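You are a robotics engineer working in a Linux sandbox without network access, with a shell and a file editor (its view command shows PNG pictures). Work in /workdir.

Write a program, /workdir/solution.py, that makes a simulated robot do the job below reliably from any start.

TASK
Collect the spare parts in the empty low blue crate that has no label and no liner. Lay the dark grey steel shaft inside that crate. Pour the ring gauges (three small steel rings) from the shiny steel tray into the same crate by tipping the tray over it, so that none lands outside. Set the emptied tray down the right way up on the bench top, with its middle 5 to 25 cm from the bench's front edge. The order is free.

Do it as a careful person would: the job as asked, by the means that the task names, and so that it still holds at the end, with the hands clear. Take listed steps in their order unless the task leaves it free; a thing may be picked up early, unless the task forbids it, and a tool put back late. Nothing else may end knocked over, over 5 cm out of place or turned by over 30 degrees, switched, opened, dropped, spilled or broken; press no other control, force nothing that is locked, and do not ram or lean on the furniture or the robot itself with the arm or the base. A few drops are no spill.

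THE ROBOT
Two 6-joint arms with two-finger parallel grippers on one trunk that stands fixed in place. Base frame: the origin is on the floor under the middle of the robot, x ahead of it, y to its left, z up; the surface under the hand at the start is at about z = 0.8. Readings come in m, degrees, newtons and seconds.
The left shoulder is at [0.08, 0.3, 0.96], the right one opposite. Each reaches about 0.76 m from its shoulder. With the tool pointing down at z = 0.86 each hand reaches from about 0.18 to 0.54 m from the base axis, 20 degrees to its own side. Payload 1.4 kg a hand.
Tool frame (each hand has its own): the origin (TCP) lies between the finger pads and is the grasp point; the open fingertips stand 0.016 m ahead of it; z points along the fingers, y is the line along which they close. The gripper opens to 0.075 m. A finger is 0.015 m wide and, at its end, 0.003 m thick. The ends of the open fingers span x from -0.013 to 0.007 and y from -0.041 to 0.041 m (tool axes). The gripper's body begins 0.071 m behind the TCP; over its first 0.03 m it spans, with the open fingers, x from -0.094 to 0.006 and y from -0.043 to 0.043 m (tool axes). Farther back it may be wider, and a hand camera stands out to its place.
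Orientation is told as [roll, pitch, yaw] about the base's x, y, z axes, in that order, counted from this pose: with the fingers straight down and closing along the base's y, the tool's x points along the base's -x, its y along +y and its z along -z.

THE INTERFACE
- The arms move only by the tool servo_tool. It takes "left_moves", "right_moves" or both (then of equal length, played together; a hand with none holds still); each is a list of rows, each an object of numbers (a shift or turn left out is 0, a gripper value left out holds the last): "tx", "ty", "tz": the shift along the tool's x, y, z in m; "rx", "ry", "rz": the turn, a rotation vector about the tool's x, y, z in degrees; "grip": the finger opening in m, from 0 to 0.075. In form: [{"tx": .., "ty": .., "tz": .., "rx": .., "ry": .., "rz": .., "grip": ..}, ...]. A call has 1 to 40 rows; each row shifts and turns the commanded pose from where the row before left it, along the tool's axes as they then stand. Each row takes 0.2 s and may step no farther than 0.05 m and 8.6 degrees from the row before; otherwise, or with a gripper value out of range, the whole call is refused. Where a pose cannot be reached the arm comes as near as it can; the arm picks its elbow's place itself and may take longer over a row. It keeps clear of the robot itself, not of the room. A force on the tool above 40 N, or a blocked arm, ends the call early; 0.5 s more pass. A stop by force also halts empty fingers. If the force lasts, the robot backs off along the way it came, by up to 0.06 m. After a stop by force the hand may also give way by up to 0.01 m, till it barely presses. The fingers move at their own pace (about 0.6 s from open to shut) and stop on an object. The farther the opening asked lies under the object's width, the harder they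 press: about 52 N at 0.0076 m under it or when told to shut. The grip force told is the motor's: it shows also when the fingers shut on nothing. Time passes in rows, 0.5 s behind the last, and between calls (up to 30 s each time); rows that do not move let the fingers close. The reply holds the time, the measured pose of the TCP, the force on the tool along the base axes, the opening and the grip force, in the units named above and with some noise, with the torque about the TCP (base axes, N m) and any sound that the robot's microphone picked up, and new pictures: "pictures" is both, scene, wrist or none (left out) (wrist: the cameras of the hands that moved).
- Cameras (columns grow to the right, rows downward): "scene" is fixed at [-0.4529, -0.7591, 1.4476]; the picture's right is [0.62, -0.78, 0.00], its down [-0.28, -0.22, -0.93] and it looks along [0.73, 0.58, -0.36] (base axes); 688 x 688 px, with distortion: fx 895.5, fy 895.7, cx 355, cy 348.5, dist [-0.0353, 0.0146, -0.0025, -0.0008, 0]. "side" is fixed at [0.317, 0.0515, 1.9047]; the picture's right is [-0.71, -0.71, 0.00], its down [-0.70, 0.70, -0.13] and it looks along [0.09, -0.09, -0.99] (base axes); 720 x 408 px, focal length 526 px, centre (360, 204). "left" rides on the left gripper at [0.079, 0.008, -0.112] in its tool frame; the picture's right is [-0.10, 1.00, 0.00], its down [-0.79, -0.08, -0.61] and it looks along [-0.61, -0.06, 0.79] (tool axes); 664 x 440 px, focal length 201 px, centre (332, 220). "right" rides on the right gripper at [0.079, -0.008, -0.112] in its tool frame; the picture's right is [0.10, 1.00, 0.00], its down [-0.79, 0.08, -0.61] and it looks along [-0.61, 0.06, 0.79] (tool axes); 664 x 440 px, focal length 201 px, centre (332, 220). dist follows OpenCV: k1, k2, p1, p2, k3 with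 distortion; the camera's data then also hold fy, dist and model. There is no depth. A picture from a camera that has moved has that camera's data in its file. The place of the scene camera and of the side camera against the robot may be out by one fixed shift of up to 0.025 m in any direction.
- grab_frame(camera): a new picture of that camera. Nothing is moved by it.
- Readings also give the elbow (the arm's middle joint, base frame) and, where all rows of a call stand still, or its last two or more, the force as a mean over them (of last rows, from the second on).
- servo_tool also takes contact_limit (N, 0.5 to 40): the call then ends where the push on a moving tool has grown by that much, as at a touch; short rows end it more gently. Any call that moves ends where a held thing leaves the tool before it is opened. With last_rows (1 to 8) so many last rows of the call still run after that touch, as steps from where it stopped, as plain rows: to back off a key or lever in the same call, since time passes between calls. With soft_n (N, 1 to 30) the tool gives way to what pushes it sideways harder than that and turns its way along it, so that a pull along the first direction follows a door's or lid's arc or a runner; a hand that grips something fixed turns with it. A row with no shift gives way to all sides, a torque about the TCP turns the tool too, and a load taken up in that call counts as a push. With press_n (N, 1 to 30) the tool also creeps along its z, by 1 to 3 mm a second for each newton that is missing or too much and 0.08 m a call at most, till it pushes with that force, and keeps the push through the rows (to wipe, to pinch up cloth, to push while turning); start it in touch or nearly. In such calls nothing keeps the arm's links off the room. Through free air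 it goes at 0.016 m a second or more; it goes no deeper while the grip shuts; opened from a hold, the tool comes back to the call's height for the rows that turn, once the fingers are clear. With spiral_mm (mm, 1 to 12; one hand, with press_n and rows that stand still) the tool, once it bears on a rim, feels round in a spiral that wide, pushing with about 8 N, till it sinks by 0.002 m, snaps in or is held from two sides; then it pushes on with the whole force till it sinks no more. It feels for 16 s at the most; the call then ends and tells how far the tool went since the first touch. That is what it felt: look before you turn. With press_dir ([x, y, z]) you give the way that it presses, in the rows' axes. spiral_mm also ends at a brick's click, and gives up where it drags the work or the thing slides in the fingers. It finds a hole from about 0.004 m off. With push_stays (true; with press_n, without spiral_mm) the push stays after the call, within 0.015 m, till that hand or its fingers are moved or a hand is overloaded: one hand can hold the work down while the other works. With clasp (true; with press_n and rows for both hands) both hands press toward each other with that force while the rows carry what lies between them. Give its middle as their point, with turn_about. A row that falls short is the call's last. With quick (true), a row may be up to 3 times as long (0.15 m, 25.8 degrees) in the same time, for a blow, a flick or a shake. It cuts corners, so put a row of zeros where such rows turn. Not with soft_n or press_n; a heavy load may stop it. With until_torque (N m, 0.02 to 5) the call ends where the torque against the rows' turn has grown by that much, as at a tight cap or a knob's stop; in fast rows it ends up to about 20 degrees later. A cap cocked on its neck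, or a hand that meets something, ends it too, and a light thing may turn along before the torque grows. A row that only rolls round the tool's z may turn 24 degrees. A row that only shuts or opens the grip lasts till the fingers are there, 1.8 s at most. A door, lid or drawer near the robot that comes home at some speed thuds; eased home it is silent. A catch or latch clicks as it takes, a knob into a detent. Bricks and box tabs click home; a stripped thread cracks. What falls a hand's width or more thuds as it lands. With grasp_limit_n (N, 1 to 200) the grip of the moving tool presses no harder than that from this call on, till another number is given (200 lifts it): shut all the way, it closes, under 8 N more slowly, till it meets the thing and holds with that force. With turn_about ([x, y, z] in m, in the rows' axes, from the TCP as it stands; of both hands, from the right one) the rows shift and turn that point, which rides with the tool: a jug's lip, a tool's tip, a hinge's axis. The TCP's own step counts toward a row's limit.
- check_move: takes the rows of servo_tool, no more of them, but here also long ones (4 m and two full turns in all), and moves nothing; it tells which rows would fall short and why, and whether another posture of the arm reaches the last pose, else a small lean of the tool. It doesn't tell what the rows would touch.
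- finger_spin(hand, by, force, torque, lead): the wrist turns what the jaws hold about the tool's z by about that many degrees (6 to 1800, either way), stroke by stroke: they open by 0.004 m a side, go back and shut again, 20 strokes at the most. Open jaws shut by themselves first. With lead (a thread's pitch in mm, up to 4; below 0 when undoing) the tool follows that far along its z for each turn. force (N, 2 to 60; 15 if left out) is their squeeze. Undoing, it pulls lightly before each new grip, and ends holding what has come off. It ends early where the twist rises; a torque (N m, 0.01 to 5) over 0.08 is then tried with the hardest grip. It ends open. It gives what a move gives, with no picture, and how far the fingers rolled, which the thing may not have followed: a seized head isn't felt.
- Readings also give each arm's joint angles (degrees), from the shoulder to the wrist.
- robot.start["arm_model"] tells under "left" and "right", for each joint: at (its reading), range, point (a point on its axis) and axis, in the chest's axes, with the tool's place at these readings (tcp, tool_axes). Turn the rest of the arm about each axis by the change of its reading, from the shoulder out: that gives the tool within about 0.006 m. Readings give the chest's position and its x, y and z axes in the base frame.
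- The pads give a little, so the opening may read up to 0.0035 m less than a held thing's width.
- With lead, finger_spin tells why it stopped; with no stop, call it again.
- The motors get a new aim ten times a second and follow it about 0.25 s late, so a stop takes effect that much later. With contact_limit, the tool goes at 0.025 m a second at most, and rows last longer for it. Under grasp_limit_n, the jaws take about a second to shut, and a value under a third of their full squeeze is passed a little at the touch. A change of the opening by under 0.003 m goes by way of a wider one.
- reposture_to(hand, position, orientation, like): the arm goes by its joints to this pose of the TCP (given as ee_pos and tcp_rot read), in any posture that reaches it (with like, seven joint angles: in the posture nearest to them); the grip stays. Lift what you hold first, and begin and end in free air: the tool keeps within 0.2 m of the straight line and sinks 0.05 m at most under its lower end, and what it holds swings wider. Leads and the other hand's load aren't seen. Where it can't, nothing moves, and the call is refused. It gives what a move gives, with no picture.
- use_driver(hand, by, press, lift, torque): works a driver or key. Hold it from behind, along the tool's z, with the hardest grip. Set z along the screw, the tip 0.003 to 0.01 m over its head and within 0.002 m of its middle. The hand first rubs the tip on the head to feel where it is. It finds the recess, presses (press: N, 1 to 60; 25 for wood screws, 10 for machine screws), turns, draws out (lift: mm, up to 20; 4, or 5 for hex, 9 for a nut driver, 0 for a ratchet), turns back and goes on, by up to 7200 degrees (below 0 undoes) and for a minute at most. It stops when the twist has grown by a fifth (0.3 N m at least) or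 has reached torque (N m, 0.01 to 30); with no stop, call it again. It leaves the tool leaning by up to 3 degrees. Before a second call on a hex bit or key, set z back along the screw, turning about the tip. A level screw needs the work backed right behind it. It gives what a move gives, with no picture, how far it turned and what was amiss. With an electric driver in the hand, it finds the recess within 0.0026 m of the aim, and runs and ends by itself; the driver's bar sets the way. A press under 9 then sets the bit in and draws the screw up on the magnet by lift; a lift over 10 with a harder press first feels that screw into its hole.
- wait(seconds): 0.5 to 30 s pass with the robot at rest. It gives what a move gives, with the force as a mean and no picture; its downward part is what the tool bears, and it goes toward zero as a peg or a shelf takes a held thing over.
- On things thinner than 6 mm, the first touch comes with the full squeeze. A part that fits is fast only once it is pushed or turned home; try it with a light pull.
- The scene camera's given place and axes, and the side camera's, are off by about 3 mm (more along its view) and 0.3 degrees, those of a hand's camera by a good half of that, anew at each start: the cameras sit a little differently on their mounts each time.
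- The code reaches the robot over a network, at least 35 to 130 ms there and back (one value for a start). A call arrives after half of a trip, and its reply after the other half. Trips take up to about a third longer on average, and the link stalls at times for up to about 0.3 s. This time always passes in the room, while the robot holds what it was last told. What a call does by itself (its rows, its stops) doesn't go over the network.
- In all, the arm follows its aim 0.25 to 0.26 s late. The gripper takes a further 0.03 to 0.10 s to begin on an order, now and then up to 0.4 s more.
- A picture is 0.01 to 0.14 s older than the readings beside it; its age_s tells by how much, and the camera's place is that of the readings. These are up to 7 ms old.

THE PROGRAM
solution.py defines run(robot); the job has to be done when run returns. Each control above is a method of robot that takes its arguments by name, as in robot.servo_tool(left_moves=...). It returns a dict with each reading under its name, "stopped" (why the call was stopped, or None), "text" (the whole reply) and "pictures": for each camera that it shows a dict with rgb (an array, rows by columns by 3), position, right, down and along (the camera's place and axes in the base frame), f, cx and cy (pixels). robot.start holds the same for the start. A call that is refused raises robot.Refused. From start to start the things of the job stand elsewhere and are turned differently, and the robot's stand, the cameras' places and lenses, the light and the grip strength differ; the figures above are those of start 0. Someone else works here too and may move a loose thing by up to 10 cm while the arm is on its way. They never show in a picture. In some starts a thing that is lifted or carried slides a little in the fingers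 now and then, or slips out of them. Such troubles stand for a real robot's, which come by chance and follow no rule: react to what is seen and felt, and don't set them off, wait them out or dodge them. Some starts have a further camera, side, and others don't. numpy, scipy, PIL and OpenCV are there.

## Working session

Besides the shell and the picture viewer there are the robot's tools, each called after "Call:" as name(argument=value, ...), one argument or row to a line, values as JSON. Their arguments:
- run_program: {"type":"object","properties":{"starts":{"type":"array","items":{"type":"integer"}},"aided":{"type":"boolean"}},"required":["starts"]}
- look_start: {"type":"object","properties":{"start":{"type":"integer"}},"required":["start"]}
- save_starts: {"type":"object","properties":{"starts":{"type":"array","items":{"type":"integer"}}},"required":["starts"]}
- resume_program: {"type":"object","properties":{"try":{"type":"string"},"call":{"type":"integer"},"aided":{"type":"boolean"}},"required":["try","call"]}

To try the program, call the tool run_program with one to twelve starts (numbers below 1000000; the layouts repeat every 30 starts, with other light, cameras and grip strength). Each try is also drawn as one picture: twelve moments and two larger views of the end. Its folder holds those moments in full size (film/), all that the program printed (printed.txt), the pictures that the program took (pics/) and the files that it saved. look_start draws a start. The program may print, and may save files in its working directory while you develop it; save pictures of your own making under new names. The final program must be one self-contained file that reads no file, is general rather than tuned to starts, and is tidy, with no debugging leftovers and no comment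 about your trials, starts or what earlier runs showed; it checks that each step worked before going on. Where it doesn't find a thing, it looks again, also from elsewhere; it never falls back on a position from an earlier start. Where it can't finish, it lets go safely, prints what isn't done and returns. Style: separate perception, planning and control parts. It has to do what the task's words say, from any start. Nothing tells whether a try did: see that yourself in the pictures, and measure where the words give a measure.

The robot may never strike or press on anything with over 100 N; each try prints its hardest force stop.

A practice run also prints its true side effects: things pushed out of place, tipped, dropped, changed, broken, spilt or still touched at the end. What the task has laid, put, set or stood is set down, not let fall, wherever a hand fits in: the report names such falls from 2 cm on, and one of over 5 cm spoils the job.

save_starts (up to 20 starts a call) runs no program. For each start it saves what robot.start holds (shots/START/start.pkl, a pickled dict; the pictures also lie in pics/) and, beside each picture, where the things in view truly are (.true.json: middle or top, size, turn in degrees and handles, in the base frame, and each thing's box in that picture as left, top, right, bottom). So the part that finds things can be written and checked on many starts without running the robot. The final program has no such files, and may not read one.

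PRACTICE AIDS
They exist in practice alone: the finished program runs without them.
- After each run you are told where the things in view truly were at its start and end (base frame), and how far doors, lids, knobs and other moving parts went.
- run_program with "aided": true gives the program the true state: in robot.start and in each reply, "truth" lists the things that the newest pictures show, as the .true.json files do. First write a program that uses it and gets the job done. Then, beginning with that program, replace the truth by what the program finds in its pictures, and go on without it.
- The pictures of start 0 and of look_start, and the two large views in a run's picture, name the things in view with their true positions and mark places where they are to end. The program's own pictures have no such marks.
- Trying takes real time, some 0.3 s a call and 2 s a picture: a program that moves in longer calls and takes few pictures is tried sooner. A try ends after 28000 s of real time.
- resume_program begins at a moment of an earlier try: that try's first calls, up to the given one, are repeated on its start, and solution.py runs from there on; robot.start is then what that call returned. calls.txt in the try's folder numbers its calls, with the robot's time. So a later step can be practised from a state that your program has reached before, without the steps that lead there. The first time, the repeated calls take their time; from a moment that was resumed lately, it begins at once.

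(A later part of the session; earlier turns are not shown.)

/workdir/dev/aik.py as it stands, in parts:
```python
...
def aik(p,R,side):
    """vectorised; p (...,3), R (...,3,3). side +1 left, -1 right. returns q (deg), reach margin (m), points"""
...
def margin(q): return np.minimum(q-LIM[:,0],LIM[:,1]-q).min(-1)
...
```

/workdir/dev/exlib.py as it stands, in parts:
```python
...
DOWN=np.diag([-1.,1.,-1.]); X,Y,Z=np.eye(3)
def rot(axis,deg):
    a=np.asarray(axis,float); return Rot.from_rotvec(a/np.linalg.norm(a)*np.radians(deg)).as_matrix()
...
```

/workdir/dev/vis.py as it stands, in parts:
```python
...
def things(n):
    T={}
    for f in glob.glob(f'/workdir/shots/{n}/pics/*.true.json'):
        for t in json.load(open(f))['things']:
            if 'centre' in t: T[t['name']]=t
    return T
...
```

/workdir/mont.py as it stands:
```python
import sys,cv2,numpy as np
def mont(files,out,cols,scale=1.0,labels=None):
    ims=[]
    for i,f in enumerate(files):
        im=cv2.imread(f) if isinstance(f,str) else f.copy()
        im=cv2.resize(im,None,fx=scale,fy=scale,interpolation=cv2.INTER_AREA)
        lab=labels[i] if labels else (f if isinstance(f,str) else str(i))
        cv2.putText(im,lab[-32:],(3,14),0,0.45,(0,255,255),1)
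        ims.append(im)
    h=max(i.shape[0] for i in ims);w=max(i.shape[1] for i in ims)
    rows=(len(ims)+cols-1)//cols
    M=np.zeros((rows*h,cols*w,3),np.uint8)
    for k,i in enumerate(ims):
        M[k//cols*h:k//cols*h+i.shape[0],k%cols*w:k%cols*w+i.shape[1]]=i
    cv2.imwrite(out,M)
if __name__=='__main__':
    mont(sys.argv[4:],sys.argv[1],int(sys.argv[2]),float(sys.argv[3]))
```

View /workdir/v/a.png

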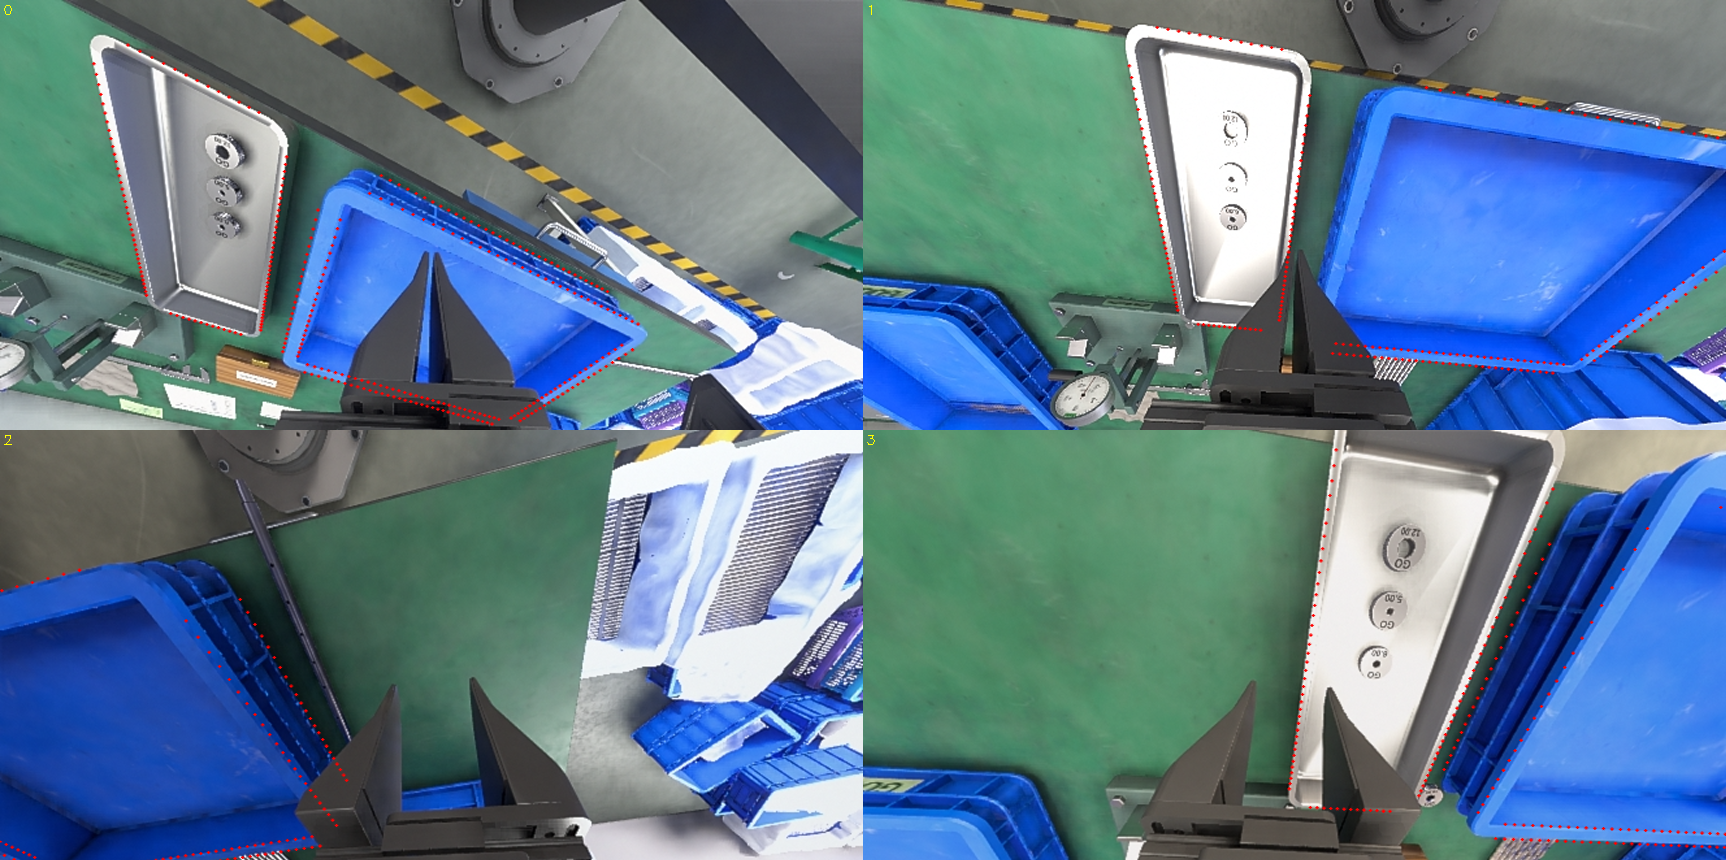

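```bash
cd /workdir/dev; grep -h "^tilt\|^pour\|^lift\|^up" ../runs/005_start0/printed.txt | cut -c1-230 | head -30; cat > t5.py <<'EOF'
from aik import *
np.set_printoptions(precision=2,suppress=True,linewidth=170)
import vis
print('shaft rel crate')
for n in range(20):
    T=vis.things(n); c=np.array(T['empty low crate']['centre'][:2]); s=T['dark steel shaft']
    print((np.array(s['centre'][:2])-c).round(2),int(s['yaw']),end='; ')
print()
for cx in(.425,.475,.525):
  for cy in(-.05,.05):
    tx,ty=cx-.005,cy-.32
    gs=np.arange(-24,10)
    m=[aik(np.array([tx-.03,ty-.0635,.845]),rot(Y,-g)@DOWN,-1)[1] for g in gs]
    gm=gs[np.argmax(np.array(m)>.006)]
    s=f'{cx} {cy} gmax {gm}'
    for g in(0,gm):
      s+=f' | g={g}:'
      for th in(100,105,110,115,120,125):
        zs=np.arange(.86,1.25,.005); best=9
        for psi in range(10,80,5):
          Rt=rot(Z,psi)@rot(Y,-th)
          lip=np.c_[np.full(len(zs),cx+.06),np.full(len(zs),cy+.11),zs]
          p=lip+Rt@(np.array([-.03,-.0635,.023])-[-.155,0,.045]); R=np.tile(Rt@rot(Y,-g)@DOWN,(len(zs),1,1))
          q,mm,_,_=aik(p,R,-1); q[:,3]-=9
          ok=(margin(q)>1.5)&(mm>.005)
          if ok.any() and zs[ok][0]<best: best=zs[ok][0];bp=psi
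        s+=f' {best:.2f}'
      s+=f'({bp})'
    print(s)
for x,z,g in((.32,1.05,17),(.3,1.05,17),(.33,1.08,20),(.3,1.02,15)):
    print(aik(np.array([x,-.27,z]),rot(Y,-g)@DOWN,-1)[:2])
EOF
python3 t5.py
```

```text
up         t=0.9 right p [ 0.3973 -0.3004  0.905 ] err mm [-2.7 -0.4 -5. ] deg [0.1 1.1 0.1] F [-0.8, -0.7, -3.3] T [0.04, -0.09, 0.03] op 0.0748 0.1 q [0, 27, 0, 89, 66, 90, 0] 
lift       t=8.7 right p [ 0.4536 -0.3347  0.8666] err mm [ -1.4  -2.7 -20.4] deg [-0.7  1.6  0.1] F [1.3, -0.4, -7.2] T [-0.23, -0.07, 0.05] op 0.0028 52.1 q [-4, 42, 0, 73, 66, 91, -4] 
lift       t=10.9 right p [ 0.4368 -0.3342  0.9326] err mm [  1.8  -2.2 -19.4] deg [-0.8  1.6  0. ] F [0.5, 0.7, -6.7] T [-0.25, -0.03, -0.03] op 0.0028 51.4 q [-4, 36, 0, 68, 78, 91, -4] 
shaft rel crate
[-0.03  0.27] -1; [0.01 0.4 ] -168; [-0.06  0.4 ] -76; [-0.04  0.35] -138; [-0.01  0.29] -170; [-0.05  0.32] -15; [0.06 0.38] 82; [-0.    0.36] 17; [-0.   0.3] 5; [-0.05  0.29] 178; [0.01 0.39] 134; [-0.02  0.34] 133; [0.02 0.34] -101; [-0.07  0.34] -101; [-0.06  0.24] -4; [0.01 0.33] 51; [-0.03  0.31] 169; [-0.07  0.36] 105; [0.   0.34] -24; [0.   0.39] 114; 
0.425 -0.05 gmax -24 | g=0: 0.86 0.90 0.95 1.00 1.05 1.09(30) | g=-24: 0.86 0.86 0.86 0.86 0.86 0.89(70)
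0.425 0.05 gmax -24 | g=0: 0.86 0.86 0.89 0.96 1.02 1.07(40) | g=-24: 0.86 0.86 0.86 0.86 0.86 0.86(45)
0.475 -0.05 gmax -20 | g=0: 0.86 0.86 0.93 0.98 1.03 1.08(30) | g=-20: 0.86 0.86 0.86 0.86 0.86 0.91(55)
0.475 0.05 gmax -24 | g=0: 0.86 0.86 0.86 0.90 0.97 1.03(75) | g=-24: 0.86 0.86 0.86 0.86 0.86 0.86(10)
0.525 -0.05 gmax -5 | g=0: 0.86 0.86 0.86 0.93 1.00 1.05(75) | g=-5: 0.86 0.86 0.86 0.86 0.95 1.02(75)
0.525 0.05 gmax -10 | g=0: 0.86 0.86 0.86 0.86 0.88 0.96(70) | g=-10: 0.86 0.86 0.86 0.86 0.86 0.86(70)
(array([ 6.7587, -6.2615, 93.8387, 75.5343, 91.9719,  6.4659]), np.float64(0.12092279706090786))
(array([  7.3324, -10.4294,  97.3444,  76.216 ,  92.1384,   7.0153]), np.float64(0.13125816365936027))
(array([ 6.732 , -4.7158, 85.6594, 79.1835, 92.2978,  6.3294]), np.float64(0.09826169690051001))
(array([  7.1503, -10.1199, 103.9101,  71.3213,  91.8461,   6.909 ]), np.float64(0.15157411542962101))
```

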